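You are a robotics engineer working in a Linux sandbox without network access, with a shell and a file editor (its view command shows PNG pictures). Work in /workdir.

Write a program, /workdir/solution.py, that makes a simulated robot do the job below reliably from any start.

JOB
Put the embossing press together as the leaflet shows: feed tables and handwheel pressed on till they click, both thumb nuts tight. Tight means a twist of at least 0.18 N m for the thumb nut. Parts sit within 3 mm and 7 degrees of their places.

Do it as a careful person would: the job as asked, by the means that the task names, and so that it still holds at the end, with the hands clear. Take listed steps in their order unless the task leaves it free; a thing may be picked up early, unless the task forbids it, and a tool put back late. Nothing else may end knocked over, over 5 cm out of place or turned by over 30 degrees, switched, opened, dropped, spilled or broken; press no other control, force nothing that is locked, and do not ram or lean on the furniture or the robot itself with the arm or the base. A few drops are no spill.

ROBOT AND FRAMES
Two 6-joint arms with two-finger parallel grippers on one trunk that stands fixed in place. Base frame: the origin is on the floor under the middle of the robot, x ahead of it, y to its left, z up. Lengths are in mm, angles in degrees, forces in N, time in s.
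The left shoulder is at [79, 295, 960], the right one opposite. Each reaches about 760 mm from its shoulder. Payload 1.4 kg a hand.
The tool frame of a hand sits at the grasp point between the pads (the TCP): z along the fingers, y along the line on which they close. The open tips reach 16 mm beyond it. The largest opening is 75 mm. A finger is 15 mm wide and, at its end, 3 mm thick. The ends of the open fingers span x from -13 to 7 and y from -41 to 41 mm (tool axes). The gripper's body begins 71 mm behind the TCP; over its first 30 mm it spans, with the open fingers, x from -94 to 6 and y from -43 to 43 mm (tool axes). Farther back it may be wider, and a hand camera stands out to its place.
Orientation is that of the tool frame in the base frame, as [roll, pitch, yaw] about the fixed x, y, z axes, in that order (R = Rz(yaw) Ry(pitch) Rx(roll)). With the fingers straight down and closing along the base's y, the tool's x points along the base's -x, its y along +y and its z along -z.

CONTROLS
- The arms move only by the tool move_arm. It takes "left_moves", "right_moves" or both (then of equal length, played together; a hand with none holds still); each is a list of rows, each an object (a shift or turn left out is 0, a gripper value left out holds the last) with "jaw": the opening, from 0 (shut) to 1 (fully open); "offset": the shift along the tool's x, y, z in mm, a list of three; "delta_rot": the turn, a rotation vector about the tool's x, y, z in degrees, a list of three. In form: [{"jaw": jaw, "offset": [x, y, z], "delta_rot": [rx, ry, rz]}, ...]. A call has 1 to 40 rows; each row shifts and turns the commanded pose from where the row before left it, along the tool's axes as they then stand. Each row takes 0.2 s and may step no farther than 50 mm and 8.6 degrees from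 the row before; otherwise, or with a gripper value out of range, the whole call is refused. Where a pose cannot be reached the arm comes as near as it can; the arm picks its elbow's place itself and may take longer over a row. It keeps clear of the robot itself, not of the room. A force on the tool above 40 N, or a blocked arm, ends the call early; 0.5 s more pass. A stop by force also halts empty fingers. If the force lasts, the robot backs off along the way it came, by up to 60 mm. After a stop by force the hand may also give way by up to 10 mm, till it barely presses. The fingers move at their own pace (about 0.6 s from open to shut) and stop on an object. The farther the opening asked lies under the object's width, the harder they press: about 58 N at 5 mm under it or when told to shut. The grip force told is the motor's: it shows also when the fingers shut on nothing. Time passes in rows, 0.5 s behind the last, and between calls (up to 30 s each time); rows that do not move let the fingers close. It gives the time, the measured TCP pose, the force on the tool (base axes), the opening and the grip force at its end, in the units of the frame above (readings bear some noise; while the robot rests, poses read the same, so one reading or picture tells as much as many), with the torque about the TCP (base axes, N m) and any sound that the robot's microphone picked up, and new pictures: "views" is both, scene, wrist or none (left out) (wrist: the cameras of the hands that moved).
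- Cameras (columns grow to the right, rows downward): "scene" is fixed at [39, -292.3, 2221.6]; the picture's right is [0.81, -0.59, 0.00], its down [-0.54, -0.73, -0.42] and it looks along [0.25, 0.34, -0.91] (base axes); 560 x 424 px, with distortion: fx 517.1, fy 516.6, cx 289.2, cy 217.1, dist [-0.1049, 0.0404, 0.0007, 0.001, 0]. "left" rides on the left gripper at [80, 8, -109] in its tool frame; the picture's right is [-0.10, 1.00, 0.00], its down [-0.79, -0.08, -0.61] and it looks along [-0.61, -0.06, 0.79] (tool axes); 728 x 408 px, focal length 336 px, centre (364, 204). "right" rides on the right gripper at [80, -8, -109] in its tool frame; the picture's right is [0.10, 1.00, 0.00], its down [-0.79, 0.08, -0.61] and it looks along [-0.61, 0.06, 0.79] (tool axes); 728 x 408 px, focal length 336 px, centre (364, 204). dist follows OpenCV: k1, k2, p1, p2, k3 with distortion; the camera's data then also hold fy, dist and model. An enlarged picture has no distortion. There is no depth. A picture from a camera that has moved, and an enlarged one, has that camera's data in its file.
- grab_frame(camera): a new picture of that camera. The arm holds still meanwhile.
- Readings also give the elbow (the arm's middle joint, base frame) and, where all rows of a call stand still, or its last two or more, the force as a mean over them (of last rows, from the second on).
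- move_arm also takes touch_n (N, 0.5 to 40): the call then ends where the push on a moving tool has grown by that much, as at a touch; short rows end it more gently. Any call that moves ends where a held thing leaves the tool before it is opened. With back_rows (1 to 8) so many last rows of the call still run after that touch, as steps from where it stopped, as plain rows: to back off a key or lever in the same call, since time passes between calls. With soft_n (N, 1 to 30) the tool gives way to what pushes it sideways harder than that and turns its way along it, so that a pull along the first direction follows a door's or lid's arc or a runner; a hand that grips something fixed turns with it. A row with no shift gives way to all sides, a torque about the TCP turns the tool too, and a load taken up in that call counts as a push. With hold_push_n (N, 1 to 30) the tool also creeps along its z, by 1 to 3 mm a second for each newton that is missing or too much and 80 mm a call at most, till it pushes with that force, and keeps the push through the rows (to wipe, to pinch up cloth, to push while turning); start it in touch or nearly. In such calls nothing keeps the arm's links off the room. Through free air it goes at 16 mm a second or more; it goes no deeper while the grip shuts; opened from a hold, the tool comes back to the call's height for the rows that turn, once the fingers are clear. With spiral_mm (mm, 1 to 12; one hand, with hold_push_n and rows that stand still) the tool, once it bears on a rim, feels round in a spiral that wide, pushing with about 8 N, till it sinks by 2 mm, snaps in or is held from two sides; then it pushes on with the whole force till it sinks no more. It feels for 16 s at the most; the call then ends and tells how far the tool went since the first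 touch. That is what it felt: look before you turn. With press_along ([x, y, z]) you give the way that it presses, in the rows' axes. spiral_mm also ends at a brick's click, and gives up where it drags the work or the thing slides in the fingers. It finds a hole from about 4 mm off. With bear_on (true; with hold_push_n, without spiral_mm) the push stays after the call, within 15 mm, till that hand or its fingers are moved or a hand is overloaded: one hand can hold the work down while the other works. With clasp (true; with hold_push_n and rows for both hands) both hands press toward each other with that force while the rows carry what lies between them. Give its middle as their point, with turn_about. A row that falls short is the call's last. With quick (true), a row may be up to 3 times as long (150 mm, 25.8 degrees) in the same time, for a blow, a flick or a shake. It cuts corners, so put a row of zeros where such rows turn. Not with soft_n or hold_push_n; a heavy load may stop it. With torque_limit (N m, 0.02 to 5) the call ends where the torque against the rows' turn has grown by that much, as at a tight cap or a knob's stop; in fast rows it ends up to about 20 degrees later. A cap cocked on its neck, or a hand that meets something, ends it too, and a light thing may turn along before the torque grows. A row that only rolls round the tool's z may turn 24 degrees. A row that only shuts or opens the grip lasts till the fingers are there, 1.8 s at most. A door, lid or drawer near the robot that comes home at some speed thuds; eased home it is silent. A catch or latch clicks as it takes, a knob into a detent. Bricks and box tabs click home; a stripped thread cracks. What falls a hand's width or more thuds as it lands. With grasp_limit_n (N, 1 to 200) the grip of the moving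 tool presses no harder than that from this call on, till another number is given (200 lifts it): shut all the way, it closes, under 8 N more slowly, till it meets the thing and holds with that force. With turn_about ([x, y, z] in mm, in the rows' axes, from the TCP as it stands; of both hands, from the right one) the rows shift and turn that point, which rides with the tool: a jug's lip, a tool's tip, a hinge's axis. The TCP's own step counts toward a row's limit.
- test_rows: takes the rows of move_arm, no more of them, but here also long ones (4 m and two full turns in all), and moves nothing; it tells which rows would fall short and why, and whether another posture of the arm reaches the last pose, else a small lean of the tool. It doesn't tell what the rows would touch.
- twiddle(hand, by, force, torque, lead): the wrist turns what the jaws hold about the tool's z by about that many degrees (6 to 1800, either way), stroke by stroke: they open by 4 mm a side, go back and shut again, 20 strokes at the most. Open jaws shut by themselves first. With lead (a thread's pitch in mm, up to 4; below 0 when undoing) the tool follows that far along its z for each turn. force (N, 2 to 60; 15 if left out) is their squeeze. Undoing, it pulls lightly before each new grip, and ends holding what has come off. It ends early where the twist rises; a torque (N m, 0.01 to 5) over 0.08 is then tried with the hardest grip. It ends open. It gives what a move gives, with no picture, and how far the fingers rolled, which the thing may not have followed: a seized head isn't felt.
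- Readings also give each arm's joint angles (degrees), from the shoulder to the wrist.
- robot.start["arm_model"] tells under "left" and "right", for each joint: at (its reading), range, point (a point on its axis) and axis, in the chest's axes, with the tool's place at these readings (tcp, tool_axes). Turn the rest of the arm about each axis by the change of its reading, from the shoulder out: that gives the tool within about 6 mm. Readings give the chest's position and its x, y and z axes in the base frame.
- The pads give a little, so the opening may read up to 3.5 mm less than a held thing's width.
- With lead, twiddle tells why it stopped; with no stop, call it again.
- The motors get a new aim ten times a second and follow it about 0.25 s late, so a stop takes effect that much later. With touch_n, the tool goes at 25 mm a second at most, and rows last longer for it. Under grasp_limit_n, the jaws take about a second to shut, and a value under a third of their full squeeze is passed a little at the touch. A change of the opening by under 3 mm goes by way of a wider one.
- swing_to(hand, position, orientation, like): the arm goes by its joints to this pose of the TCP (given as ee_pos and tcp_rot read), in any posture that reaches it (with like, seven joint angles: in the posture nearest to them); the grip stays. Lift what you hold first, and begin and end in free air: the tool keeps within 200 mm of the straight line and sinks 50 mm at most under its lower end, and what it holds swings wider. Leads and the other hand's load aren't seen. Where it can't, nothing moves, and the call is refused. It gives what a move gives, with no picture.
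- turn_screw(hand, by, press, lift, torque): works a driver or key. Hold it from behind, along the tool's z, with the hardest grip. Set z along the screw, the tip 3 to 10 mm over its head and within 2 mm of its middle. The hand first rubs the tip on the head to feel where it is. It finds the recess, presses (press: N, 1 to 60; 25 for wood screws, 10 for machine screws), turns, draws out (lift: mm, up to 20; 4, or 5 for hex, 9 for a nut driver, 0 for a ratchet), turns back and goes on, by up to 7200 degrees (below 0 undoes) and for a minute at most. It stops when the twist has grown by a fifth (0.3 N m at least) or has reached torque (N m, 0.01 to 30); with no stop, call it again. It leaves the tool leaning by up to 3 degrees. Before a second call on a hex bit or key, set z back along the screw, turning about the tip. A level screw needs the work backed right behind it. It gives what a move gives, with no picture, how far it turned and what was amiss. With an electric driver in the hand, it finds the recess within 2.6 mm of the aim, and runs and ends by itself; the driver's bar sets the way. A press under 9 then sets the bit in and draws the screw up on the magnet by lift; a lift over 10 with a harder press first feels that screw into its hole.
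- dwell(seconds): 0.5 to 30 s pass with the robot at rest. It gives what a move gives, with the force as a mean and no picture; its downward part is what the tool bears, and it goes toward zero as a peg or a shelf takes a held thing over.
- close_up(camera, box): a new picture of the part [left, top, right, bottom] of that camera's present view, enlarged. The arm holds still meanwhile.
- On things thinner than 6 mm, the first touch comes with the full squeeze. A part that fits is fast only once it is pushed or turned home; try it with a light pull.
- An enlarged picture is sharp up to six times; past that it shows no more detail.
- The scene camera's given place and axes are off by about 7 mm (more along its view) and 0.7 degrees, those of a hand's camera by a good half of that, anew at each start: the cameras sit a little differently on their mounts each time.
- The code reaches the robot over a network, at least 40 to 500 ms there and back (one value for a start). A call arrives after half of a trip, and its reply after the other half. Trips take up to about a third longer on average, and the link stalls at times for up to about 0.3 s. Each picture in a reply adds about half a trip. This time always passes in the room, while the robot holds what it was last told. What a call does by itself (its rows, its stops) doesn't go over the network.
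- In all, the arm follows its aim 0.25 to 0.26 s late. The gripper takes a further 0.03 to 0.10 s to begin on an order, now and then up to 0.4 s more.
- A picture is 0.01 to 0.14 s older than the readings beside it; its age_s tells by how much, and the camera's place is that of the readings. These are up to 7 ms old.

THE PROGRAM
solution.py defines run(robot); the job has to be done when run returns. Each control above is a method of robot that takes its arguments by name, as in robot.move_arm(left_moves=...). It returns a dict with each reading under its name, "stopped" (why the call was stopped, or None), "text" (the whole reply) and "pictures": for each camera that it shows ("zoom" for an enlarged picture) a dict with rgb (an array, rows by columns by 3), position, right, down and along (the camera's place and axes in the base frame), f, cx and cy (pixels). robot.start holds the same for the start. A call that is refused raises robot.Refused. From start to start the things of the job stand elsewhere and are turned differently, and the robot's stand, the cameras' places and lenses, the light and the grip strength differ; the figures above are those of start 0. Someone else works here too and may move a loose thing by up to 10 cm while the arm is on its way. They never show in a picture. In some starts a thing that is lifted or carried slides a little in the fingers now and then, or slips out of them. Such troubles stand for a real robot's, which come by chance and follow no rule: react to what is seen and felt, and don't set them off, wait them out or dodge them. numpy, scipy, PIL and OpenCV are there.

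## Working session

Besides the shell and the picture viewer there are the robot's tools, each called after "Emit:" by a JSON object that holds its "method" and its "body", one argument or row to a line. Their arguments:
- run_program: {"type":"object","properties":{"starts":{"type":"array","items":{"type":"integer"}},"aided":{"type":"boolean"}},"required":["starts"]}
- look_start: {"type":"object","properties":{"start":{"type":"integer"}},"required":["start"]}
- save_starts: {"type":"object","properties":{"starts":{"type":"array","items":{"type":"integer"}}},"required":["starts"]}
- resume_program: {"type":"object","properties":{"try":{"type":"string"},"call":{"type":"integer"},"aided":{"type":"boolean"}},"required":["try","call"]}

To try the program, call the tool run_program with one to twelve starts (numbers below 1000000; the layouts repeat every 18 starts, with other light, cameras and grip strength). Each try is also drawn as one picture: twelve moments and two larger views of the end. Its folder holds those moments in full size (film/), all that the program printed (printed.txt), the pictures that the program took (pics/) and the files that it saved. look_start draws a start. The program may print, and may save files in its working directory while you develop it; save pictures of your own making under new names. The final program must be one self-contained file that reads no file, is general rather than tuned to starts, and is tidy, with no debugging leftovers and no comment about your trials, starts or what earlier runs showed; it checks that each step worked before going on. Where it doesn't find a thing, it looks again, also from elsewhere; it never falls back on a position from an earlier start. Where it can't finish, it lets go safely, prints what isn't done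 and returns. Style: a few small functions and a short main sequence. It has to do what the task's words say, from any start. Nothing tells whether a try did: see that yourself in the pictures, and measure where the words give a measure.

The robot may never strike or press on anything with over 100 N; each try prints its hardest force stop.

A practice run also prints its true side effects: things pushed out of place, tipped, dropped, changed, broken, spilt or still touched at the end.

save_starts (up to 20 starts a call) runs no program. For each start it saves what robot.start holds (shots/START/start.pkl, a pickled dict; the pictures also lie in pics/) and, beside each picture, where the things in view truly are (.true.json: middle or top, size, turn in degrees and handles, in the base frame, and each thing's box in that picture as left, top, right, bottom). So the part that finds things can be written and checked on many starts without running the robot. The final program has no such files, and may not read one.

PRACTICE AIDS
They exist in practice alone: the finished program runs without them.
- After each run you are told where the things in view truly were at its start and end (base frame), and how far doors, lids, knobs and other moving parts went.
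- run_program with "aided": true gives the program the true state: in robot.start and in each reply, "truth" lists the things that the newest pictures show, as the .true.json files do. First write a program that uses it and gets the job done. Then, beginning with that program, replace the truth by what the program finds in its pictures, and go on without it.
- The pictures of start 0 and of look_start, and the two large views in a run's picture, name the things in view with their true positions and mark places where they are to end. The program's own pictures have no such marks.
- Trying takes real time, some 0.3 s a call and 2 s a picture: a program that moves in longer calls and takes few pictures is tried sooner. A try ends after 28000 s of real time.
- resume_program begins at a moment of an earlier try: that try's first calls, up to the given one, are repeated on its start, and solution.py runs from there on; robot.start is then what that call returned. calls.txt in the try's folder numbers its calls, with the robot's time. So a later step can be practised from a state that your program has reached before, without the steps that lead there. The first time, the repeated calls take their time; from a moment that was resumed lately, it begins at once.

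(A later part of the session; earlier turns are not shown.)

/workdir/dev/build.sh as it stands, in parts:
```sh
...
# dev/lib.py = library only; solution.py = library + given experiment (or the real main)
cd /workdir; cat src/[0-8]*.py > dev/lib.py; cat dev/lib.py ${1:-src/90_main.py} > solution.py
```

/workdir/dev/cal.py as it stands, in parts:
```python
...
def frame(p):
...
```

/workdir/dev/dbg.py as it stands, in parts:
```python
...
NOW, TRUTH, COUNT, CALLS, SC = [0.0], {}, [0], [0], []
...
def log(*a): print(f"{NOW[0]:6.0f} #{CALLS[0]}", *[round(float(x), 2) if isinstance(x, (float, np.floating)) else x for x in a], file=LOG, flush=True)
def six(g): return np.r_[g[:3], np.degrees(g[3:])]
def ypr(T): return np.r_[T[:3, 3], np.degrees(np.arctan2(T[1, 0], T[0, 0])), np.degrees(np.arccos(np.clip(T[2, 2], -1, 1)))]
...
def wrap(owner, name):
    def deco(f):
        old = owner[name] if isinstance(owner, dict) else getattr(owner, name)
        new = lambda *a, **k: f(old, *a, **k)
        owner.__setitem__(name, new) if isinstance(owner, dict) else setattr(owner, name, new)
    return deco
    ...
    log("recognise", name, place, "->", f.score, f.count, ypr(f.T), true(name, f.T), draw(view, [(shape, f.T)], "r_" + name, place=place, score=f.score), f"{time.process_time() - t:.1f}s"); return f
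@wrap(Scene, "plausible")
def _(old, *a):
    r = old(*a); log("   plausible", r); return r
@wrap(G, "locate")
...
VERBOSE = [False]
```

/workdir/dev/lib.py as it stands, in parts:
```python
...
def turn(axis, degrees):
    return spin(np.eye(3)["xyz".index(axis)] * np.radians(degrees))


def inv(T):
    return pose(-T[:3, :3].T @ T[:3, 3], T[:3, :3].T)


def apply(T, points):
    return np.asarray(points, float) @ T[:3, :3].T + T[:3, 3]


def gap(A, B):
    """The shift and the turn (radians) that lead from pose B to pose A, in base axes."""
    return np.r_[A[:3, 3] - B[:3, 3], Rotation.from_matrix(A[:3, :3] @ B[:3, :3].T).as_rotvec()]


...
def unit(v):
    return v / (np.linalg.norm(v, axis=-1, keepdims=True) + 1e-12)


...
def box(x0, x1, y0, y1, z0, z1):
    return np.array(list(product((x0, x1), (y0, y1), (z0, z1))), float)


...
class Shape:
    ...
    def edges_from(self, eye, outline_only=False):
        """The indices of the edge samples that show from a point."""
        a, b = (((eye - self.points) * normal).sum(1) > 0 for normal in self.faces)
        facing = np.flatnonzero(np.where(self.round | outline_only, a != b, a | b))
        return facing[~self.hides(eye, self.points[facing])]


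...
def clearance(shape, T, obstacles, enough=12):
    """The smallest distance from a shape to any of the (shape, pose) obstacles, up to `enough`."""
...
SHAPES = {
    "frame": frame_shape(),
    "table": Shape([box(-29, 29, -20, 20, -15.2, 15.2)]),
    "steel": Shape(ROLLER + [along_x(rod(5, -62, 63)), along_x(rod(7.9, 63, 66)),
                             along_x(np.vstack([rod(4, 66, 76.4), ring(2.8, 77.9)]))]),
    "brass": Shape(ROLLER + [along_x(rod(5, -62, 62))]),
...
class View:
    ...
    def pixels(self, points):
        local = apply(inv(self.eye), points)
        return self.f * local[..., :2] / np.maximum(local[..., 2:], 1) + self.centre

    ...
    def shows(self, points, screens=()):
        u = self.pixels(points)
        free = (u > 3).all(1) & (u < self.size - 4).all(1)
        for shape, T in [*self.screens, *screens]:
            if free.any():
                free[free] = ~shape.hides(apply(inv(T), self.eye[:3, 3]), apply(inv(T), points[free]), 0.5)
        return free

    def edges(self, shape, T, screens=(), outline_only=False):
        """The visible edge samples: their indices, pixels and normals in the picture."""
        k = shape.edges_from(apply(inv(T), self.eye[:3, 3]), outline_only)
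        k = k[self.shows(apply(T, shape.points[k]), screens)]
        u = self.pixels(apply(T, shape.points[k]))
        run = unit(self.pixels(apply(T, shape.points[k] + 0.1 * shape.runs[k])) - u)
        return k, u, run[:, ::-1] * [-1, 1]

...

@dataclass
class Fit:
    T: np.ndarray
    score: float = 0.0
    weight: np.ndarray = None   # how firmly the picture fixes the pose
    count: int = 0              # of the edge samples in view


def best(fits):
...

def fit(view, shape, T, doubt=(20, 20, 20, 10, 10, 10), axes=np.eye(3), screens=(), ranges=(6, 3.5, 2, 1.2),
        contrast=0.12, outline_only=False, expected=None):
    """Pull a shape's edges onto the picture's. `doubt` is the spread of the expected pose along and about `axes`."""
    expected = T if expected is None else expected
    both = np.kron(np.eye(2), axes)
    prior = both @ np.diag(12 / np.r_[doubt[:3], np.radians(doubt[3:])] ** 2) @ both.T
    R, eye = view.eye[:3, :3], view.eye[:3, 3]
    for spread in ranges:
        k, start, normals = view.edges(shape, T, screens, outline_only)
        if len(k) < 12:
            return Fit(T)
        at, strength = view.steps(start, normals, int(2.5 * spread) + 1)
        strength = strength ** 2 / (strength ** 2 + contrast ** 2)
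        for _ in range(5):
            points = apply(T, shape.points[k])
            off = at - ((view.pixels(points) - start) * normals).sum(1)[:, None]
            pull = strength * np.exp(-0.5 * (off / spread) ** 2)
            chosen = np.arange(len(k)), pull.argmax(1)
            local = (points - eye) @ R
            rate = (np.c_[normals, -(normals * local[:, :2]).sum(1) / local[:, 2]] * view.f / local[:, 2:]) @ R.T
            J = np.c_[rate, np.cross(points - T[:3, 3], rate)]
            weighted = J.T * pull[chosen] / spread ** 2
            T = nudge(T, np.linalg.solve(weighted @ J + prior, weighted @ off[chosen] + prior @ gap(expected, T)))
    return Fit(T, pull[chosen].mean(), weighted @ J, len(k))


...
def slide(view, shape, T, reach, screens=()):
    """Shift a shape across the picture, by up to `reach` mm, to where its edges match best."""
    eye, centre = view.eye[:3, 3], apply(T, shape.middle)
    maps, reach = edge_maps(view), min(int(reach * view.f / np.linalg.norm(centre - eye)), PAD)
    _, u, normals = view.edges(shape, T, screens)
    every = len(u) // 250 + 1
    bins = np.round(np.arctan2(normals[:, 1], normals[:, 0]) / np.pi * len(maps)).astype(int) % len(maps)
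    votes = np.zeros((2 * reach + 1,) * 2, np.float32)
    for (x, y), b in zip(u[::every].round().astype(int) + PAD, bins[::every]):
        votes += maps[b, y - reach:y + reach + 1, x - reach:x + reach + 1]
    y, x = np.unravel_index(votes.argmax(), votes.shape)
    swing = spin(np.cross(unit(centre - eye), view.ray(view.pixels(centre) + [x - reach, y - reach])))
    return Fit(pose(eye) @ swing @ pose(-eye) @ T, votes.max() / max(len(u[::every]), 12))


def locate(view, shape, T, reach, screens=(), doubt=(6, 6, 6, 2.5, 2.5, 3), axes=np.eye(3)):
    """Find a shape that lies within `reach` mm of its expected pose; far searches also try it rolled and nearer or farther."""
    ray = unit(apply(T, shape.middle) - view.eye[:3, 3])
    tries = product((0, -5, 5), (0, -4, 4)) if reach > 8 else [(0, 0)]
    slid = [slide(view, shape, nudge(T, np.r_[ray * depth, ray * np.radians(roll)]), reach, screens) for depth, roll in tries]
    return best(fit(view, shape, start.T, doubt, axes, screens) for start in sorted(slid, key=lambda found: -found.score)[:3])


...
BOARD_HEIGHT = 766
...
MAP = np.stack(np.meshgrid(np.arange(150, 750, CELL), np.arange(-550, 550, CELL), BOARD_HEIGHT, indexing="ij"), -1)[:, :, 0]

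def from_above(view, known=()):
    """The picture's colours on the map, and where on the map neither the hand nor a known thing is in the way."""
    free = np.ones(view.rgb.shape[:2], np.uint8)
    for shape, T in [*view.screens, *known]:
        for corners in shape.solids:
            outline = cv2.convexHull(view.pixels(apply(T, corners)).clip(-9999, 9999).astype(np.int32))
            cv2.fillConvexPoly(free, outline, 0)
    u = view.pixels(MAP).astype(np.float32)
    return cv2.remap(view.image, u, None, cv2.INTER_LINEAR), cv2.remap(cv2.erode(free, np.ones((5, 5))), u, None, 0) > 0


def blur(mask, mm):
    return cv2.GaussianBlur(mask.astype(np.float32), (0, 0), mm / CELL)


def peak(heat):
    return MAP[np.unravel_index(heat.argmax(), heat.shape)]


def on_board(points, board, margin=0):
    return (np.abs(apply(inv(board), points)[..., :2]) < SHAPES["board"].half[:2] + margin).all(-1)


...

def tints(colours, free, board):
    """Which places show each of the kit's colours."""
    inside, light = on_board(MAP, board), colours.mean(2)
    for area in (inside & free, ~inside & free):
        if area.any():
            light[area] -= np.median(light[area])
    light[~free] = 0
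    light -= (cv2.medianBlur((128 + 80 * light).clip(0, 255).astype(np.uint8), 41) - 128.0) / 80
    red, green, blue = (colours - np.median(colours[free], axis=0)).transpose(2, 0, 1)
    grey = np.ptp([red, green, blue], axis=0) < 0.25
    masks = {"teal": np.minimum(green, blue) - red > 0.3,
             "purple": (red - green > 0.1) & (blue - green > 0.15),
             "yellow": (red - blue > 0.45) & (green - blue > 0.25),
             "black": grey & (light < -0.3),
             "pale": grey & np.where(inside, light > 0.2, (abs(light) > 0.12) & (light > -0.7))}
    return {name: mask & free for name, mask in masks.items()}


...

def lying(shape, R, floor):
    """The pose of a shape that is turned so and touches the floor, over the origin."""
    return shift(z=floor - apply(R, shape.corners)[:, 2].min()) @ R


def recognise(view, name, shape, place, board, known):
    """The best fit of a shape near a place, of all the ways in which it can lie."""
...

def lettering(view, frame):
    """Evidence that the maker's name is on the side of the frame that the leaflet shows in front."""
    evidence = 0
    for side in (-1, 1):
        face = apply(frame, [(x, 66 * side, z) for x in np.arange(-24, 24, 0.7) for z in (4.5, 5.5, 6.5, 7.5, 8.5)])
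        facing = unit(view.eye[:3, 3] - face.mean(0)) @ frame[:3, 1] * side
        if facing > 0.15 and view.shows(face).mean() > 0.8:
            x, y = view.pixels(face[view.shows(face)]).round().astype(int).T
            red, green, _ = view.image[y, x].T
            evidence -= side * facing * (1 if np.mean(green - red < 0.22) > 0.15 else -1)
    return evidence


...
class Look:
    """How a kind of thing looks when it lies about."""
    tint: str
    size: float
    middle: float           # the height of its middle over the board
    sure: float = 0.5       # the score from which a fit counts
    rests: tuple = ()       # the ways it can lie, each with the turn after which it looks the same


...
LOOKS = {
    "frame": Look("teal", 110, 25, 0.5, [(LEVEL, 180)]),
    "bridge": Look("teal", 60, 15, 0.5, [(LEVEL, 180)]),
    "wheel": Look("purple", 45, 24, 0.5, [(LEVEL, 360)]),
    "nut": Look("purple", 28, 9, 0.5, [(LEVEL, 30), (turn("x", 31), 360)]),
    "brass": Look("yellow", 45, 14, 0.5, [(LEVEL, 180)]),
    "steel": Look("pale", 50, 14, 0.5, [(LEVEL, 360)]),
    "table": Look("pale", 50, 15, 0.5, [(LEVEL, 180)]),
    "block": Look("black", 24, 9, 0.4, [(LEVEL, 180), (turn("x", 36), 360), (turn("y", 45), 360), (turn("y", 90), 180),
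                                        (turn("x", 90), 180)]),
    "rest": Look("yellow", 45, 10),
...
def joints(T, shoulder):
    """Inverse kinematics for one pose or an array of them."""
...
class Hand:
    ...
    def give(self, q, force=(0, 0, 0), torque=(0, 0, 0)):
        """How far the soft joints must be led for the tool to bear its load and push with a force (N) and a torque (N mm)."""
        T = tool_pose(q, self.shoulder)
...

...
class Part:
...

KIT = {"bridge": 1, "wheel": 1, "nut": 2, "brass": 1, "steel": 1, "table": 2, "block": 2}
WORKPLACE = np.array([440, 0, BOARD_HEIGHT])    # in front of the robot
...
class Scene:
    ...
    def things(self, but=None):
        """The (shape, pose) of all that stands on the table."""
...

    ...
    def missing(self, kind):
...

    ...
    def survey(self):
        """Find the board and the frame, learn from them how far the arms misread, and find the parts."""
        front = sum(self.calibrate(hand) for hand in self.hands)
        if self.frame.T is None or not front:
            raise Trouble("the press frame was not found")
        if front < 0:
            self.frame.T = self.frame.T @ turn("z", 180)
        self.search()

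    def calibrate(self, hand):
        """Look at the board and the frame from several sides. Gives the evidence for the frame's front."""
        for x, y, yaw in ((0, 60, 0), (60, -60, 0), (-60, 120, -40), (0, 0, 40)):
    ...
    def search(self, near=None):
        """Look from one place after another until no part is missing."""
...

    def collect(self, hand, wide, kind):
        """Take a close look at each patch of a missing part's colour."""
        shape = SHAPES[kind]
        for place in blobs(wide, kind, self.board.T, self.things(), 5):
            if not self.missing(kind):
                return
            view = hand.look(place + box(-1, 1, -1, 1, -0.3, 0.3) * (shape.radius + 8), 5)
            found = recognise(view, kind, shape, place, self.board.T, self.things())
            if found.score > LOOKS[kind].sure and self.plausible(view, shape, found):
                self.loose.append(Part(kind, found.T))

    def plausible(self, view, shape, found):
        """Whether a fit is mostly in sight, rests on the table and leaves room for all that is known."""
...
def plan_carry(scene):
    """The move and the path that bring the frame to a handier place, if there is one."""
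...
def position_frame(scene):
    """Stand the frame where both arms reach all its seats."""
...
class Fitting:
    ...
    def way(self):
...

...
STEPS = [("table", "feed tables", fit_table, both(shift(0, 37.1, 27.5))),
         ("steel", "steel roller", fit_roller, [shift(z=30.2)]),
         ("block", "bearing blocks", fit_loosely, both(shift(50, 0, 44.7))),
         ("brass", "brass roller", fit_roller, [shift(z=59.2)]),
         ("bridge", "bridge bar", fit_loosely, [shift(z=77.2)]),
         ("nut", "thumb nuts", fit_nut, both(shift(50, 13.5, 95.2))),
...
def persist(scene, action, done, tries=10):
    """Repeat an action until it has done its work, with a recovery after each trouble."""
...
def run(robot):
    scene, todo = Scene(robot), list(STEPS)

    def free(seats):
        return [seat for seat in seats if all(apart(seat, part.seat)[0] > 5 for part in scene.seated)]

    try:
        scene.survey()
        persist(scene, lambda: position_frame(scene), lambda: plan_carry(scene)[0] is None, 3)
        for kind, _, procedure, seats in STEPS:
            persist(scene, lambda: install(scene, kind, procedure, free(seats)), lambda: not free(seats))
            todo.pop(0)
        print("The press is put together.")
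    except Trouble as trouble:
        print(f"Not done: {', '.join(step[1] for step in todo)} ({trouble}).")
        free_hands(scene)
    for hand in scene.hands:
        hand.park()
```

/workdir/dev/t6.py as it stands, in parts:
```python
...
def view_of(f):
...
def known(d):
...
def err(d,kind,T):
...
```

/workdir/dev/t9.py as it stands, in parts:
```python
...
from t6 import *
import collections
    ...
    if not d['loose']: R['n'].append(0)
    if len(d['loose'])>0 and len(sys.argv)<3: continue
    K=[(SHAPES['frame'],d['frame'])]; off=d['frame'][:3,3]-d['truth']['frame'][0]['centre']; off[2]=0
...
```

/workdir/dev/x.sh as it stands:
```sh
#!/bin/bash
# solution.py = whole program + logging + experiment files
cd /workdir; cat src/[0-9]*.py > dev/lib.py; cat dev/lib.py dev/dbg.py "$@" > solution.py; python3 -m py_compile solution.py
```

```bash
cd /workdir && python3 - <<'E'
p='src/30_search.py'; s=open(p).read()
a=s.index('def from_above'); b=s.index('def blur')
s=s[:a]+'''def silhouette(view, things):
    """The pixels that these (shape, pose) cover."""
    mask = np.zeros(view.rgb.shape[:2], np.uint8)
    for shape, T in things:
        for corners in shape.solids:
            cv2.fillConvexPoly(mask, cv2.convexHull(view.pixels(apply(T, corners)).clip(-9999, 9999).astype(np.int32)), 1)
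    return mask


def from_above(view, known=()):
    """The picture's colours on the map, and where on the map neither the hand nor a known thing is in the way."""
    free, u = cv2.erode(1 - silhouette(view, [*view.screens, *known]), np.ones((7, 7))), view.pixels(MAP).astype(np.float32)
    return cv2.remap(view.image, u, None, cv2.INTER_LINEAR), cv2.remap(free, u, None, cv2.INTER_NEAREST) > 0


'''+s[b:]
a=s.index('def tints'); b=s.index('def lying')
s=s[:a]+'''def board_colour(view, board):
    colours, free = from_above(view)
    bare = free & on_board(MAP, board, -8)
    return np.median(colours[bare] if bare.any() else view.image.reshape(-1, 3), axis=0)


def tinted(tint, colours, light):
    """Which colours have a tint. They count from the board's colour, and their light from that of the surroundings."""
    red, green, blue = np.moveaxis(colours, -1, 0)
    grey = np.ptp(colours, axis=-1) < 0.25
    return {"teal": np.minimum(green, blue) - red > 0.25,
            "purple": (red - green > 0.1) & (blue - green > 0.12),
            "yellow": (red - blue > 0.45) & (green - blue > 0.25),
            "black": grey & (light < -0.3),
            "pale": grey & (light > 0.2)}[tint]


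def blobs(view, name, board, known, count):
    """The places near the board where most of a kind's colour lies together."""
    look, (colours, free) = LOOKS[name], from_above(view, known)
    inside, light = on_board(MAP, board), colours.mean(2) * free
    for area in (inside & free, ~inside & free):
        light[area] -= np.median(light[area]) if area.any() else 0
    light -= (cv2.medianBlur((128 + 80 * light).clip(0, 255).astype(np.uint8), 41) - 128.0) / 80
    if look.tint == "pale":     # on the white table, shaded faces show it
        light = np.where(inside | (light < -0.7), light, 1.7 * abs(light))
    mask = tinted(look.tint, colours - board_colour(view, board), light) & free & on_board(MAP, board, 190)
    mask = cv2.morphologyEx(mask.astype(np.uint8), cv2.MORPH_OPEN, np.ones((3, 3) if look.size > 30 else (2, 2)))
    heat = (blur(mask, look.size / 3) - blur(mask, look.size)) * (0.6 + 0.4 * blur(on_board(MAP, board, 70), 30))
    for _ in range(count):
        if heat.max() < 0.1:
            return
        place, eye = peak(heat), view.eye[:3, 3]
        heat[np.linalg.norm(MAP - place, axis=2) < max(look.size, 30)] = 0
        yield place + (eye - place) * look.middle / (eye - place)[2]


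'''+s[b:]
a=s.index('def lettering'); b=s.index('@dataclass\nclass Look')
s=s[:a]+'''def convincing(view, name, found, grey):
    """Whether a fit is mostly in sight, has its outline all round and is filled with its kind's colour."""
    shape, look = SHAPES[name], LOOKS[name]
    if found.score < look.sure or found.count < 0.7 * len(shape.edges_from(apply(inv(found.T), view.eye[:3, 3]))):
        return False
    colours = view.image[silhouette(view, [(shape, found.T)]) > silhouette(view, view.screens)] - grey
    return (fit(view, shape, found.T, ranges=(1.2,), outline_only=True).weakest > 0.1
            and tinted(look.tint, colours, colours.mean(1)).mean() > look.share)


def lettering(view, frame):
    """Evidence that the maker's name is on the side of the frame that the leaflet shows in front."""
    evidence, spots = 0, np.array(list(product(np.arange(-55, 55, 0.7), [66], (5, 6, 7, 8))))
    for side in (-1, 1):
        face = apply(frame, spots * [1, side, 1])
        facing, shown = unit(view.eye[:3, 3] - face.mean(0)) @ frame[:3, 1] * side, view.shows(face)
        if facing > 0.2 and shown.mean() > 0.8:
            red, green, _ = cv2.remap(view.image, view.pixels(face[shown]).astype(np.float32)[None], None, cv2.INTER_LINEAR)[0].T
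            teal, out = green - red, abs(spots[shown, 0])
            lettered = np.mean(teal[out < 24] < 0.55 * np.median(teal[out > 33])) > 0.12
            evidence += facing * (-side if lettered else side)
    return evidence


'''+s[b:]
s=s.replace('''    sure: float = 0.5       # the score from which a fit counts
''','''    sure: float = 0.5       # the score from which a fit counts
    share: float = 0.7      # of its pixels that have the tint, at least
''')
s=s.replace('110, 25, 0.5,','110, 25, 0.5, 0.5,').replace('60, 15, 0.5,','60, 15, 0.5, 0.7,').replace('45, 24, 0.5,','45, 24, 0.5, 0.7,').replace('28, 9, 0.5,','28, 9, 0.5, 0.7,')
s=s.replace('45, 14, 0.5,','45, 14, 0.5, 0.35,').replace('50, 14, 0.5,','50, 14, 0.5, 0.25,').replace('50, 15, 0.5,','50, 15, 0.5, 0.4,').replace('24, 9, 0.4,','24, 9, 0.43, 0.25,').replace("                                        (turn(\"x\", 90), 180)]),","                                               (turn(\"x\", 90), 180)]),")
open(p,'w').write(s)

p='src/20_vision.py'; s=open(p).read()
s=s.replace('''    count: int = 0              # of the edge samples in view
''','''    count: int = 0              # of the edge samples in view
    weakest: float = 0.0        # the score of the edges that run in the worst direction
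''')
s=s.replace('''    return Fit(T, pull[chosen].mean(), weighted @ J, len(k))
''','''    support, bins = pull[chosen], direction(normals, 4)
    return Fit(T, support.mean(), weighted @ J, len(k), min(support[bins == b].mean() for b in range(4) if np.mean(bins == b) > 0.12))
''')
s=s.replace('''def fit(view,''','''def direction(normals, bins):
    return np.round(np.arctan2(normals[:, 1], normals[:, 0]) / np.pi * bins).astype(int) % bins


def fit(view,''')
s=s.replace('''    bins = np.round(np.arctan2(normals[:, 1], normals[:, 0]) / np.pi * len(maps)).astype(int) % len(maps)
''','').replace("bins[::every]):","direction(normals[::every], len(maps))):")
open(p,'w').write(s)

p='src/60_scene.py'; s=open(p).read()
s=s.replace('''KIT = {"bridge": 1, "wheel": 1, "nut": 2, "brass": 1, "steel": 1, "table": 2, "block": 2}''','''KIT = {"bridge": 1, "wheel": 1, "brass": 1, "table": 2, "steel": 1, "nut": 2, "block": 2}
CRADLED = ("bridge", "wheel", "brass", "steel")''')
s=s.replace('''        self.search()

''','''        self.search()
        self.rests += [(part.shape, part.T) for part in self.loose if part.kind in CRADLED]

''')
a=s.index('    def collect')
s=s[:a]+'''    def collect(self, hand, wide, kind):
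        """Take a close look at each patch of a missing part's colour."""
        shape, grey = SHAPES[kind], board_colour(wide, self.board.T)
        for place in blobs(wide, kind, self.board.T, self.things(), 8):
            if not self.missing(kind):
                return
            view = hand.look(place + box(-1, 1, -1, 1, -0.3, 0.3) * (shape.radius + 8), 5)
            found = recognise(view, kind, shape, place, self.board.T, self.things())
            if (convincing(view, kind, found, grey) and abs(apply(found.T, shape.corners)[:, 2].min() - BOARD_HEIGHT) < 26
                    and clearance(shape, found.T, self.things(), 1) > -2):
                self.loose.append(Part(kind, found.T))
'''
open(p,'w').write(s)
p='dev/dbg.py'; s=open(p).read()
s=s.replace('''@wrap(Scene, "plausible")
def _(old, *a):
    r = old(*a); log("   plausible", r); return r''','''@wrap(G, "convincing")
def _(old, *a):
    r = old(*a)
    if a[2].score > 0.4: log("   plausible", bool(r))
    return r''')
open(p,'w').write(s)
E
cat src/[0-9]*.py > dev/lib.py
cat > dev/t7.py <<'E'
from t6 import *
import collections
out=collections.defaultdict(list)
for f in sorted(glob.glob(f'/workdir/runs/{sys.argv[1]}_*/o*.pkl')):
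    if 'wide' in f:
        v,d=view_of(f)
        if d['board'] is not None: ref=board_colour(v,d['board'])
    elif '_r_' in f and 'frame' not in f:
        v,d=view_of(f); kind=f.split('_')[-1][:-4]; T=d['items'][0]; sh=SHAPES[kind]
        if d['score']<0.36: continue
        F=Fit(T,d['score'],count=len(v.edges(sh,T,known(d))[0])); ok=convincing(v,kind,F,ref); good=abs(err(d,kind,T)[:2]).max()<32
        c=v.image[silhouette(v,[(sh,T)])>silhouette(v,v.screens)]-ref
        if good or ok: out[kind].append(('' if ok==good else ' MISS' if good else ' FALSE')+(f.split('start')[1].replace('/o',':')[:5] if ok!=good else '')+'(%.2f %.2f)'%(tinted(LOOKS[kind].tint,c,c.mean(1)).mean(),fit(v,sh,T,ranges=(1.2,),outline_only=True).weakest))
for k in out: print(k,''.join(out[k]))
E
python3 dev/t7.py 015; sed -i "s/    if len(d\['loose'\])>0 and len(sys.argv)<3: continue/    if int(f[-12:-9])<9 or f[-12:-9] in('011',) and 'start3' in f or 'start9\/o010' in f: continue\n    if len(d['loose'])>0 and len(sys.argv)<3: continue/" dev/t9.py; python3 dev/t9.py 015
```

```text
bridge (0.94 0.79)(0.96 0.92) MISS2:010(0.67 0.67)(0.94 0.90)(0.95 0.92)(0.96 0.87)(0.96 0.83)(0.97 0.79) MISS8:010(0.77 0.19) MISS8:026(0.80 0.60)(0.81 0.82)(0.94 0.88)
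wheel (0.97 0.69)(0.96 0.68)(0.97 0.71)(0.97 0.71)(0.96 0.72)(0.97 0.69)(0.96 0.78)(0.97 0.71)(0.96 0.63)(0.97 0.68)
nut (0.97 0.49) FALSE0:013(0.76 0.62)(0.93 0.55) MISS1:027(0.96 0.95) MISS1:030(0.97 0.55)(0.91 0.78)(0.96 0.73)(0.92 0.84) MISS4:012(0.95 0.75) MISS4:013(0.91 0.83)(0.87 0.78)(0.93 0.78)(0.98 0.58)(0.93 0.84)(0.90 0.84)(0.98 0.55)(0.89 0.59)(0.97 0.57)(0.94 0.47)(0.93 0.61)(0.93 0.68)
brass (0.70 0.58)(0.70 0.65)(0.70 0.68)(0.69 0.69)(0.70 0.71)(0.73 0.61)(0.75 0.67)(0.68 0.63)(0.71 0.63)(0.68 0.71)
steel (0.69 0.58)(0.57 0.60)(0.48 0.66)(0.53 0.68)(0.46 0.67)(0.57 0.68)(0.49 0.70)(0.55 0.65)(0.52 0.57) MISS9:060(0.56 0.52)(0.58 0.66)
table (0.86 0.74) MISS0:022(0.99 0.57)(0.80 0.91)(0.99 0.81)(0.89 0.87)(0.96 0.43)(0.70 0.53)(0.60 0.80)(0.76 0.91)(0.76 0.80)(0.91 0.79)(0.99 0.83)(0.98 0.93) MISS6:021(0.88 0.41)(0.84 0.78)(0.88 0.89)(0.81 0.43)(0.80 0.70)(0.81 0.55)(0.53 0.67)(0.72 0.87)
block (0.68 0.40)(0.64 0.36)(0.92 0.68)(0.44 0.73)(0.79 0.65) FALSE3:030(0.57 0.46)(0.65 0.62)(0.84 0.53)(0.90 0.47)(0.67 0.35)(0.59 0.63) MISS8:020(0.94 0.75)(0.87 0.76)(0.78 0.36)(0.92 0.71)
n 0 0 0 0 0 0 0 0 0 0 0 0 0 0 0 0 0 0 0 0
bridge 0 0 0 0 0 0 0 0 0
wheel 0 0 0 0 0 0 0 0
brass 0 0 1 0 0 0 0 1 1 0
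table 0 1 0 0 1 0 1 0 4 0 3 0 4 0 0 1 1 0
steel 2 2 3 5 3 2 3 2 5 3
nut 0 -(0:009) 0 0 1 0 1 0 0 0 0 1
block -(1:009) 0 -(4:009) 7 0 2 0 3 0
```

```bash
cd /workdir && python3 - <<'E'
p='src/30_search.py'; s=open(p).read()
s=s.replace('''    mask = tinted(look.tint, colours - board_colour(view, board), light) & free & on_board(MAP, board, 190)
''','''    near = on_board(MAP, board, 190) & (np.linalg.norm(MAP - view.eye[:3, 3], axis=2) < 400 + 3 * look.size)
    mask = tinted(look.tint, colours - board_colour(view, board), light) & free & near
''')
open(p,'w').write(s)
p='src/90_main.py'; s=open(p).read()
s=s.replace('''        persist(scene, lambda: position_frame(scene), lambda: plan_carry(scene)[0] is None, 3)
        for kind, _, procedure, seats in STEPS:
''','''        for kind, _, procedure, seats in STEPS:
            if kind in ("table", "steel"):
                persist(scene, lambda: position_frame(scene), lambda: plan_carry(scene)[0] is None, 3)
''')
open(p,'w').write(s)
E
cat > dev/e4.py <<'E'

@wrap(G, "position_frame")
def _(old, scene):
    m, path = plan_carry(scene); log("carry height", path[0][2, 3] - scene.frame.T[2, 3]); old(scene)
@wrap(Hand, "glide")
def _(old, self, goals, step=3, swing=3, push=(0, 0, 0), **k):
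    r = old(self, goals, step, swing, push, **k)
    if self.held is SC[0].frame:
        log("      carry miss", six(gap(goals[-1], self.pose)), "lead", joints(self.aim, self.shoulder) - self.q, "give", self.give(self.q), "q", self.q, "w", self.width)
        if len(goals) == 3 and goals[-1][2, 3] > goals[0][2, 3] + 2:
            T = self.pose @ self.held.grip; v = self.look(apply(T, self.held.shape.corners), 20); f = locate(v, SC[0].press, T, 12, (), (6, 6, 6, 6, 6, 3))
            log("      hangs", ypr(f.T), "lowest", apply(f.T, self.held.shape.corners)[:, 2].min())
    return r
@wrap(G, "fit_nut")
def _(old, job):
    VERBOSE[0] = True
    try: old(job)
    finally: VERBOSE[0] = False
STEPS[5] = ("nut", "thumb nuts", fit_nut, STEPS[5][3])
@wrap(G, "run")
def _(old, robot):
    try: old(robot)
    except Exception: log(traceback.format_exc()); print("crash")
E
cat src/[0-9]*.py > dev/lib.py; python3 dev/t9.py 015 | tail -3; dev/x.sh dev/e4.py
```

```text
steel 2 2 3 4 2 1 2 1 2 2
nut -(0:009) -(0:009) 0 -(2:009) 0 -(3:014) 0 -(5:010) 0 -(8:009) -(9:013) 0
block 6 -(3:014) -(4:009) 3 0 1 -(7:009) 1 -(9:013)
```

Emit:
{"method": "run_program", "body": {
  "starts": [2,7,12,0,5,16],
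  "aided": true
}}

```text
start 2: the program ran to its end; ended at 458 s after 219 calls; force stops 0; side effects: none; picture: runs/016_start2/film.png
truly, at the start (base frame, mm): press frame middle [590.0, -46.0, 814.0], turned -112.0 degrees; steel roller middle [551.0, 132.0, 780.0], turned 180.0 degrees; brass roller middle [616.0, 140.0, 780.0], turned 180.0 degrees; bearing block middle [456.0, -292.0, 775.0], turned -98.0 degrees; bearing block middle [465.0, -356.0, 771.0], turned -97.0 degrees; bridge bar middle [589.0, -368.0, 770.0], turned 157.0 degrees; feed table middle [469.0, 210.0, 781.0], turned -162.0 degrees; thumb nut middle [598.0, -177.0, 774.0], turned 55.0 degrees; feed table middle [419.0, -148.0, 779.0], turned 101.0 degrees; thumb nut middle [415.0, 53.0, 768.0], turned -160.0 degrees; handwheel middle [541.0, -295.0, 790.0], turned 180.0 degrees; press leaflet middle [580.0, 490.0, 893.0], turned -68.0 degrees
truly, at the end (base frame, mm): press frame middle [489.0, -25.0, 814.0], turned -46.0 degrees; steel roller middle [494.0, -30.0, 798.0], turned -136.0 degrees; brass roller middle [616.0, 140.0, 780.0], turned 180.0 degrees; bearing block middle [456.0, -292.0, 775.0], turned -98.0 degrees; bearing block middle [465.0, -356.0, 771.0], turned -97.0 degrees; bridge bar middle [589.0, -368.0, 770.0], turned 157.0 degrees; feed table middle [463.0, -51.0, 796.0], turned 134.0 degrees; thumb nut middle [598.0, -177.0, 774.0], turned 55.0 degrees; feed table middle [515.0, 1.0, 796.0], turned 135.0 degrees; thumb nut middle [415.0, 53.0, 768.0], turned -160.0 degrees; handwheel middle [541.0, -295.0, 790.0], turned 180.0 degrees; press leaflet middle [580.0, 490.0, 893.0], turned -68.0 degrees
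Trouble: the right arm stopped: stopped in row 8 (right hand): the arm was blocked; the commanded pose is now the measured one
Trouble: no block can be reached
Trouble: no block can be reached
Trouble: no block can be reached
Trouble: no block can be reached
Trouble: no block can be reached
Trouble: no block can be reached
Trouble: no block can be reached
Trouble: no block can be reached
Trouble: no block can be reached
Trouble: no block can be reached
Not done: bearing blocks, brass roller, bridge bar, thumb nuts, handwheel (too many tries).

start 7: the program ran to its end; ended at 493 s after 265 calls; force stops 0; side effects: none; picture: runs/016_start7/film.png
truly, at the start (base frame, mm): press frame middle [562.0, 147.0, 812.0], turned -95.0 degrees; steel roller middle [451.0, 282.0, 780.0], turned 180.0 degrees; brass roller middle [516.0, 290.0, 780.0], turned -180.0 degrees; bearing block middle [392.0, 102.0, 775.0], turned 63.0 degrees; bearing block middle [541.0, -194.0, 770.0], turned 14.0 degrees; bridge bar middle [520.0, -95.0, 778.0], turned -90.0 degrees; feed table middle [324.0, 123.0, 780.0], turned 34.0 degrees; thumb nut middle [326.0, -163.0, 769.0], turned 162.0 degrees; feed table middle [345.0, 246.0, 781.0], turned -129.0 degrees; thumb nut middle [451.0, 176.0, 774.0], turned 86.0 degrees; handwheel middle [441.0, -145.0, 790.0], turned 180.0 degrees; grey kit board middle [445.0, 100.0, 765.0], turned -90.0 degrees; cutting plate middle [645.0, 281.0, 761.0], turned -85.0 degrees; card blank middle [630.0, -370.0, 760.0], turned -83.0 degrees; card blank middle [620.0, -280.0, 760.0], turned -93.0 degrees; rest block middle [520.0, -95.0, 773.0], turned -90.0 degrees
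truly, at the end (base frame, mm): press frame middle [373.0, -25.0, 814.0], turned -75.0 degrees; steel roller middle [375.0, -33.0, 798.0], turned -165.0 degrees; brass roller middle [515.0, 289.0, 780.0], turned 180.0 degrees; bearing block middle [466.0, 103.0, 775.0], turned 60.0 degrees; bearing block middle [387.0, -73.0, 850.0], turned 105.0 degrees; bridge bar middle [518.0, -96.0, 778.0], turned -90.0 degrees; feed table middle [337.0, -35.0, 797.0], turned -75.0 degrees; thumb nut middle [323.0, -163.0, 769.0], turned 161.0 degrees; feed table middle [409.0, -16.0, 796.0], turned -75.0 degrees; thumb nut middle [450.0, 175.0, 774.0], turned 86.0 degrees; handwheel middle [436.0, -145.0, 790.0], turned 0.0 degrees; press leaflet middle [480.0, 640.0, 893.0], turned -68.0 degrees; grey kit board middle [443.0, 99.0, 765.0], turned -90.0 degrees
Trouble: the left arm stopped: stopped in row 19 (left hand): the arm was blocked; the commanded pose is now the measured one
Trouble: the block is not where it was
Trouble: the block is not where it was
Trouble: no block can be reached
Trouble: no block can be reached
Trouble: no block can be reached
Trouble: no block can be reached
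Trouble: no block can be reached
Trouble: no block can be reached
Trouble: no block can be reached
Not done: bearing blocks, brass roller, bridge bar, thumb nuts, handwheel (too many tries).

start 12: the program ran to its end; ended at 1051 s after 377 calls; force stops 0; side effects: none; picture: runs/016_start12/film.png
truly, at the start (base frame, mm): press frame middle [380.0, 0.0, 814.0], turned -90.0 degrees; steel roller middle [351.0, 182.0, 780.0], turned 180.0 degrees; brass roller middle [416.0, 190.0, 780.0], turned 180.0 degrees; bearing block middle [224.0, -40.0, 770.0], turned -100.0 degrees; bearing block middle [398.0, -98.0, 775.0], turned -174.0 degrees; bridge bar middle [420.0, -195.0, 778.0], turned -90.0 degrees; feed table middle [222.0, 217.0, 780.0], turned -177.0 degrees; thumb nut middle [286.0, -198.0, 774.0], turned 142.0 degrees; feed table middle [262.0, 38.0, 781.0], turned 121.0 degrees; thumb nut middle [226.0, -174.0, 770.0], turned 59.0 degrees; handwheel middle [341.0, -245.0, 790.0], turned 180.0 degrees; grey kit board middle [345.0, 0.0, 765.0], turned -90.0 degrees; rest block middle [420.0, -195.0, 773.0], turned -90.0 degrees; cutting plate middle [545.0, 181.0, 761.0], turned -85.0 degrees; tag die middle [512.0, -149.0, 764.0], turned -98.0 degrees; tree die middle [517.0, -203.0, 764.0], turned -84.0 degrees
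truly, at the end (base frame, mm): press frame middle [380.0, 0.0, 814.0], turned -90.0 degrees; steel roller middle [381.0, -7.0, 798.0], turned 180.0 degrees; brass roller middle [416.0, 190.0, 780.0], turned 180.0 degrees; bearing block middle [224.0, -40.0, 770.0], turned -100.0 degrees; bearing block middle [398.0, -98.0, 775.0], turned -174.0 degrees; bridge bar middle [420.0, -195.0, 778.0], turned -90.0 degrees; feed table middle [343.0, 0.0, 796.0], turned 90.0 degrees; thumb nut middle [286.0, -198.0, 774.0], turned 142.0 degrees; feed table middle [417.0, 0.0, 796.0], turned 90.0 degrees; thumb nut middle [226.0, -174.0, 770.0], turned 59.0 degrees; handwheel middle [341.0, -245.0, 790.0], turned 180.0 degrees; press leaflet middle [380.0, 540.0, 893.0], turned -68.0 degrees; card blank middle [520.0, -380.0, 760.0], turned -93.0 degrees; card blank middle [530.0, -470.0, 760.0], turned -83.0 degrees; rest block middle [420.0, -195.0, 773.0], turned -90.0 degrees; card blank middle [525.0, -295.0, 760.0], turned -86.0 degrees
Trouble: the table is not where it was
Trouble: the feed table does not click
Trouble: the block is not where it was
Trouble: no block can be reached
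Trouble: no block can be reached
Trouble: no block can be reached
Trouble: no block can be reached
Trouble: no block can be reached
Trouble: no block can be reached
Trouble: no block can be reached
Trouble: no block can be reached
Trouble: no block can be reached
Not done: bearing blocks, brass roller, bridge bar, thumb nuts, handwheel (too many tries).

start 0: the program ran to its end; ended at 885 s after 444 calls; force stops 0; side effects: none; picture: runs/016_start0/film.png
truly, at the start (base frame, mm): press frame middle [480.0, 100.0, 814.0], turned -90.0 degrees; steel roller middle [451.0, 282.0, 780.0], turned 180.0 degrees; brass roller middle [516.0, 290.0, 780.0], turned 180.0 degrees; bearing block middle [398.0, -209.0, 769.0], turned 89.0 degrees; bearing block middle [546.0, 13.0, 775.0], turned 162.0 degrees; bridge bar middle [520.0, -95.0, 778.0], turned -90.0 degrees; feed table middle [315.0, 322.0, 779.0], turned 96.0 degrees; thumb nut middle [402.0, -53.0, 774.0], turned -73.0 degrees; feed table middle [375.0, 133.0, 781.0], turned -96.0 degrees; thumb nut middle [517.0, -195.0, 770.0], turned -1.0 degrees; handwheel middle [441.0, -145.0, 790.0], turned 180.0 degrees; grey kit board middle [445.0, 100.0, 765.0], turned -90.0 degrees; cutting plate middle [645.0, 281.0, 761.0], turned -85.0 degrees; card blank middle [630.0, -370.0, 760.0], turned -83.0 degrees; card blank middle [620.0, -280.0, 760.0], turned -93.0 degrees; rest block middle [520.0, -95.0, 773.0], turned -90.0 degrees
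truly, at the end (base frame, mm): press frame middle [389.0, 68.0, 814.0], turned -74.0 degrees; steel roller middle [392.0, 61.0, 798.0], turned -164.0 degrees; brass roller middle [516.0, 290.0, 780.0], turned 180.0 degrees; bearing block middle [398.0, -209.0, 769.0], turned 89.0 degrees; bearing block middle [546.0, 13.0, 775.0], turned 162.0 degrees; bridge bar middle [520.0, -95.0, 778.0], turned -90.0 degrees; feed table middle [425.0, 78.0, 797.0], turned 106.0 degrees; thumb nut middle [402.0, -53.0, 774.0], turned -73.0 degrees; feed table middle [354.0, 59.0, 797.0], turned -75.0 degrees; thumb nut middle [517.0, -195.0, 770.0], turned -1.0 degrees; handwheel middle [441.0, -145.0, 790.0], turned 180.0 degrees; press leaflet middle [480.0, 640.0, 893.0], turned -68.0 degrees; grey kit board middle [445.0, 100.0, 765.0], turned -90.0 degrees
Trouble: the table is not where it was
Trouble: the table is not where it was
Trouble: the table is not where it was
Trouble: no block can be reached
Trouble: no block can be reached
Trouble: no block can be reached
Trouble: no block can be reached
Trouble: no block can be reached
Trouble: no block can be reached
Trouble: no block can be reached
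Trouble: no block can be reached
Trouble: no block can be reached
Trouble: no block can be reached
Not done: bearing blocks, brass roller, bridge bar, thumb nuts, handwheel (too many tries).

start 5: the program ran to its end; ended at 490 s after 218 calls; force stops 0; side effects: none; picture: runs/016_start5/film.png
truly, at the start (base frame, mm): press frame middle [407.0, 69.0, 814.0], turned 80.0 degrees; steel roller middle [401.0, 232.0, 780.0], turned 180.0 degrees; brass roller middle [466.0, 240.0, 780.0], turned 180.0 degrees; bearing block middle [269.0, -161.0, 769.0], turned -74.0 degrees; bearing block middle [412.0, -37.0, 775.0], turned -171.0 degrees; bridge bar middle [470.0, -145.0, 778.0], turned -90.0 degrees; feed table middle [298.0, 307.0, 781.0], turned -39.0 degrees; thumb nut middle [262.0, -37.0, 768.0], turned -3.0 degrees; feed table middle [275.0, 156.0, 780.0], turned -163.0 degrees; thumb nut middle [350.0, -86.0, 774.0], turned 19.0 degrees; handwheel middle [391.0, -195.0, 790.0], turned 180.0 degrees; grey kit board middle [395.0, 50.0, 765.0], turned -90.0 degrees; press leaflet middle [430.0, 590.0, 893.0], turned -68.0 degrees; cutting plate middle [595.0, 231.0, 761.0], turned -85.0 degrees; card blank middle [580.0, -420.0, 760.0], turned -83.0 degrees; card blank middle [570.0, -330.0, 760.0], turned -93.0 degrees
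truly, at the end (base frame, mm): press frame middle [407.0, 69.0, 814.0], turned 80.0 degrees; steel roller middle [408.0, 76.0, 798.0], turned -10.0 degrees; brass roller middle [466.0, 240.0, 780.0], turned 180.0 degrees; bearing block middle [395.0, 20.0, 848.0], turned -100.0 degrees; bearing block middle [412.0, -37.0, 775.0], turned -171.0 degrees; bridge bar middle [470.0, -145.0, 778.0], turned -90.0 degrees; feed table middle [443.0, 62.0, 796.0], turned -100.0 degrees; thumb nut middle [262.0, -37.0, 768.0], turned -3.0 degrees; feed table middle [371.0, 75.0, 796.0], turned 80.0 degrees; thumb nut middle [350.0, -86.0, 774.0], turned 19.0 degrees; handwheel middle [391.0, -195.0, 790.0], turned 180.0 degrees; press leaflet middle [430.0, 590.0, 893.0], turned -68.0 degrees; card blank middle [580.0, -420.0, 760.0], turned -83.0 degrees; card blank middle [570.0, -330.0, 760.0], turned -93.0 degrees; rest block middle [470.0, -145.0, 773.0], turned -90.0 degrees
Trouble: no block can be reached
Trouble: no block can be reached
Trouble: no block can be reached
Trouble: no block can be reached
Trouble: no block can be reached
Trouble: no block can be reached
Trouble: no block can be reached
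Trouble: no block can be reached
Trouble: no block can be reached
Not done: bearing blocks, brass roller, bridge bar, thumb nuts, handwheel (too many tries).

start 16: the program ran to its end; ended at 381 s after 191 calls; force stops 0; side effects: none; picture: runs/016_start16/film.png
truly, at the start (base frame, mm): press frame middle [505.0, 60.0, 814.0], turned -52.0 degrees; steel roller middle [551.0, 232.0, 780.0], turned 180.0 degrees; brass roller middle [616.0, 240.0, 780.0], turned 180.0 degrees; bearing block middle [454.0, -179.0, 775.0], turned 173.0 degrees; bearing block middle [619.0, -38.0, 775.0], turned 6.0 degrees; bridge bar middle [620.0, -145.0, 778.0], turned -90.0 degrees; feed table middle [418.0, 291.0, 779.0], turned 83.0 degrees; thumb nut middle [510.0, -84.0, 774.0], turned -32.0 degrees; feed table middle [413.0, 206.0, 775.0], turned -89.0 degrees; thumb nut middle [564.0, -327.0, 768.0], turned -149.0 degrees; handwheel middle [541.0, -195.0, 790.0], turned 180.0 degrees; grey kit board middle [545.0, 50.0, 765.0], turned -90.0 degrees
truly, at the end (base frame, mm): press frame middle [494.0, 42.0, 814.0], turned -58.0 degrees; steel roller middle [499.0, 36.0, 798.0], turned -148.0 degrees; brass roller middle [616.0, 240.0, 780.0], turned 180.0 degrees; bearing block middle [454.0, -179.0, 775.0], turned 173.0 degrees; bearing block middle [619.0, -38.0, 775.0], turned 6.0 degrees; bridge bar middle [620.0, -145.0, 778.0], turned -90.0 degrees; feed table middle [463.0, 23.0, 797.0], turned -58.0 degrees; thumb nut middle [510.0, -84.0, 774.0], turned -32.0 degrees; feed table middle [526.0, 62.0, 797.0], turned -58.0 degrees; thumb nut middle [564.0, -327.0, 768.0], turned -149.0 degrees; handwheel middle [541.0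, -195.0, 790.0], turned 180.0 degrees; press leaflet middle [580.0, 590.0, 893.0], turned -68.0 degrees
Trouble: no block can be reached
Trouble: no block can be reached
Trouble: no block can be reached
Trouble: no block can be reached
Trouble: no block can be reached
Trouble: no block can be reached
Trouble: no block can be reached
Trouble: no block can be reached
Trouble: no block can be reached
Trouble: no block can be reached
Not done: bearing blocks, brass roller, bridge bar, thumb nuts, handwheel (too many tries).
```

```bash
cd /workdir; for s in 2 7 0 16; do echo "== $s"; grep -E "carry|hangs|blocked" runs/016_start$s/log.txt | grep -v plan_carry | grep -v TROUBLE | sed 's/  */ /g' | cut -c1-200; done
```

```text
== 2
 116 #69 carry height 8.0
 136 #77 !! stopped stopped in row 8 (right hand): the arm was blocked; the commanded pose is now the measured one
 146 #84 carry height 8.0
 163 #92 carry miss [-2.1 -1.1 1.6 -0.4 0.6 0.2] lead [-0.2 -6.9 -5.1 -7.1 0.1 1.7] give [-0. -6.4 -4. -9.2 0.4 2.3] q [25.8 55.6 56.5 45.9 21.9 43.4] w 12.0
 163 #93 hangs [ 590.2 -44.9 775.2 -111.5 0.7] lowest 775.04
 171 #94 carry miss [-11.8 -1.8 -10.7 -0.8 2.2 1.1] lead [ 0.6 -4.1 -1.9 -5.4 -5.9 1.4] give [-0. -5.6 -3.6 -7.2 -4.7 2.3] q [ 26.4 42. 82.9 24. -8.6 -16.6] w 12.0
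== 7
 67 #49 carry height 42.0
 93 #59 carry miss [-4.1 -0.9 0.9 -0.2 0.7 0.2] lead [-0.2 -7. -3.6 -3.4 3.8 -1.4] give [ 0. -5.8 -3.5 -5. 3.7 -1.6] q [-12.4 51.3 54.4 53.1 -2.7 -5. ] w 12.1
 93 #60 hangs [557.3 157.3 805.6 -93.9 2.3] lowest 802.81
 107 #62 !! stopped stopped in row 19 (left hand): the arm was blocked; the commanded pose is now the measured one
== 0
 529 #370 carry height 8.0
 542 #378 carry miss [-5.5 1.4 1.4 0.3 1.5 0. ] lead [-0.1 -5.7 -3.7 2.8 4.8 -0.1] give [ 0. -5.2 -2.8 -0.2 5. -0.4] q [-19.1 52. 60.9 62.8 -1.9 -22.5] w 12.2
 542 #379 hangs [474.2 101.6 773.1 -90. 1.7] lowest 771.2
 549 #380 carry miss [-11.8 0.5 -4.3 0.1 1.9 -0.6] lead [-0.6 -3.5 -1. -2.4 6.9 -0.7] give [-0. -4.4 -2.9 -3.1 5.4 -0.6] q [-27.2 29.6 100.7 44.4 -1.5 -46.1] w 12.1
== 16
 64 #60 carry height 8.0
 89 #70 carry miss [-1. 0.6 -0.9 0.2 0.3 -0.1] lead [-0.2 -6. -3.9 -1.7 4.8 -0.3] give [ 0. -5.5 -3.2 -2.9 5.3 -0.2] q [-22. 51.7 60.7 65.7 -1.1 -61.2] w 11.9
 89 #71 hangs [513.6 76.2 774.3 -48.7 1.7] lowest 772.36
 92 #72 carry miss [-13.9 -2.3 -6.1 0.7 2.4 -1.5] lead [-1.1 -4.2 -1.6 -1.2 6.5 1. ] give [-0. -5.5 -3.2 -3.3 5.6 -0.4] q [-24.2 50.8 63.8 62. -0.7 -57.4] w 12.0
```

```bash
cd /workdir && awk '/PICK block/{p=1} /TROUBLE no block/{if(p)exit} p' runs/016_start5/log.txt | sed 's/  */ /g; s/true\[[^]]*\] y[-0-9.]* t[0-9]* //' | cut -c1-180
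```

```text
 268 #157 PICK block right cost 3.3 w21.4 tilt-10 skew0 from [ 285.5 -155.1 769. -71. 32.5] to [405.7 31.9 812.4 -97. 0.8] SEAT
 285 #164 land right [ 0.2 1.2 1.1 0.1 -0.3 -0.1]
 285 #165 locate block 18 0.52 250 moved [-2.3 4.3 -5.4 3.2 0.9 0.8] err[14.1 10.2 -5.4] o054_l_block 0.3s
 290 #167 land right [ 1.9 1.3 -5.9 0.2 -0.4 0. ]
 292 #168 held width 20.4 grip [-4.7 0. 3.4 0. 0. 0. ] q [27.4 45.3 98.8 62.6 -4.1 6.6]
 302 #173 land right [-1.1 0.1 -2.5 -0.4 0.4 0. ]
 302 #174 locate frame 18 0.61 1027 moved [ 3. 1.6 0.1 -0.3 0.7 0. ] err[ 8.3 13.9 1.7] o055_l_frame 0.5s
 302 #174 gauge block grip moved [-1.8 0. -0.5 0.2 2.6 -0.8] in seat axes [-2.6 1.1 57.9 1.6 -0.6 0.7] relerr[-0.1 -5.9 -3.7] w 20.4
 308 #177 land right [ 1.1 0.2 1.3 0.1 -0.2 -0.1]
 308 #178 locate frame 5 0.6 920 moved [-0. 0.4 0.3 0.1 0. -0. ] err[ 8.3 14.3 2.1] o056_l_frame 0.2s
 308 #178 gauge block grip moved [-0.5 -0. -0.1 0. -1.7 0. ] in seat axes [-0.7 0.6 43.2 -1.6 0.2 0.1] relerr[-0.2 -6.9 -3.4] w 20.4
 314 #181 land right [-0.7 -0.3 -1. -0.1 -0. -0. ]
 314 #182 locate frame 5 0.61 918 moved [-0.1 0.2 -0.1 0. -0. -0. ] err[ 8.2 14.5 1.9] o057_l_frame 0.3s
 314 #182 gauge block grip moved [ 0.3 0. 0. -0. -1.2 -0.1] in seat axes [ 0.3 -0.5 45.6 -1.1 -0. 0.1] relerr[ 0.5 -6. -4. ] w 20.4
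 316 #183 height 33.37
 324 #188 locate frame 5 0.58 1163 moved [-0.4 1.1 0.3 0.1 -0.1 0.1] err[ 7.8 15.6 2.2] o058_l_frame 0.3s
 324 #188 sight block 0.43 89 in seat axes [ 0.8 0.1 -0.8 0.2 0.1 0.7] relerr[ 1.5 -3.2 -38.3] o059_s_block
 324 #188 SEATED block
```

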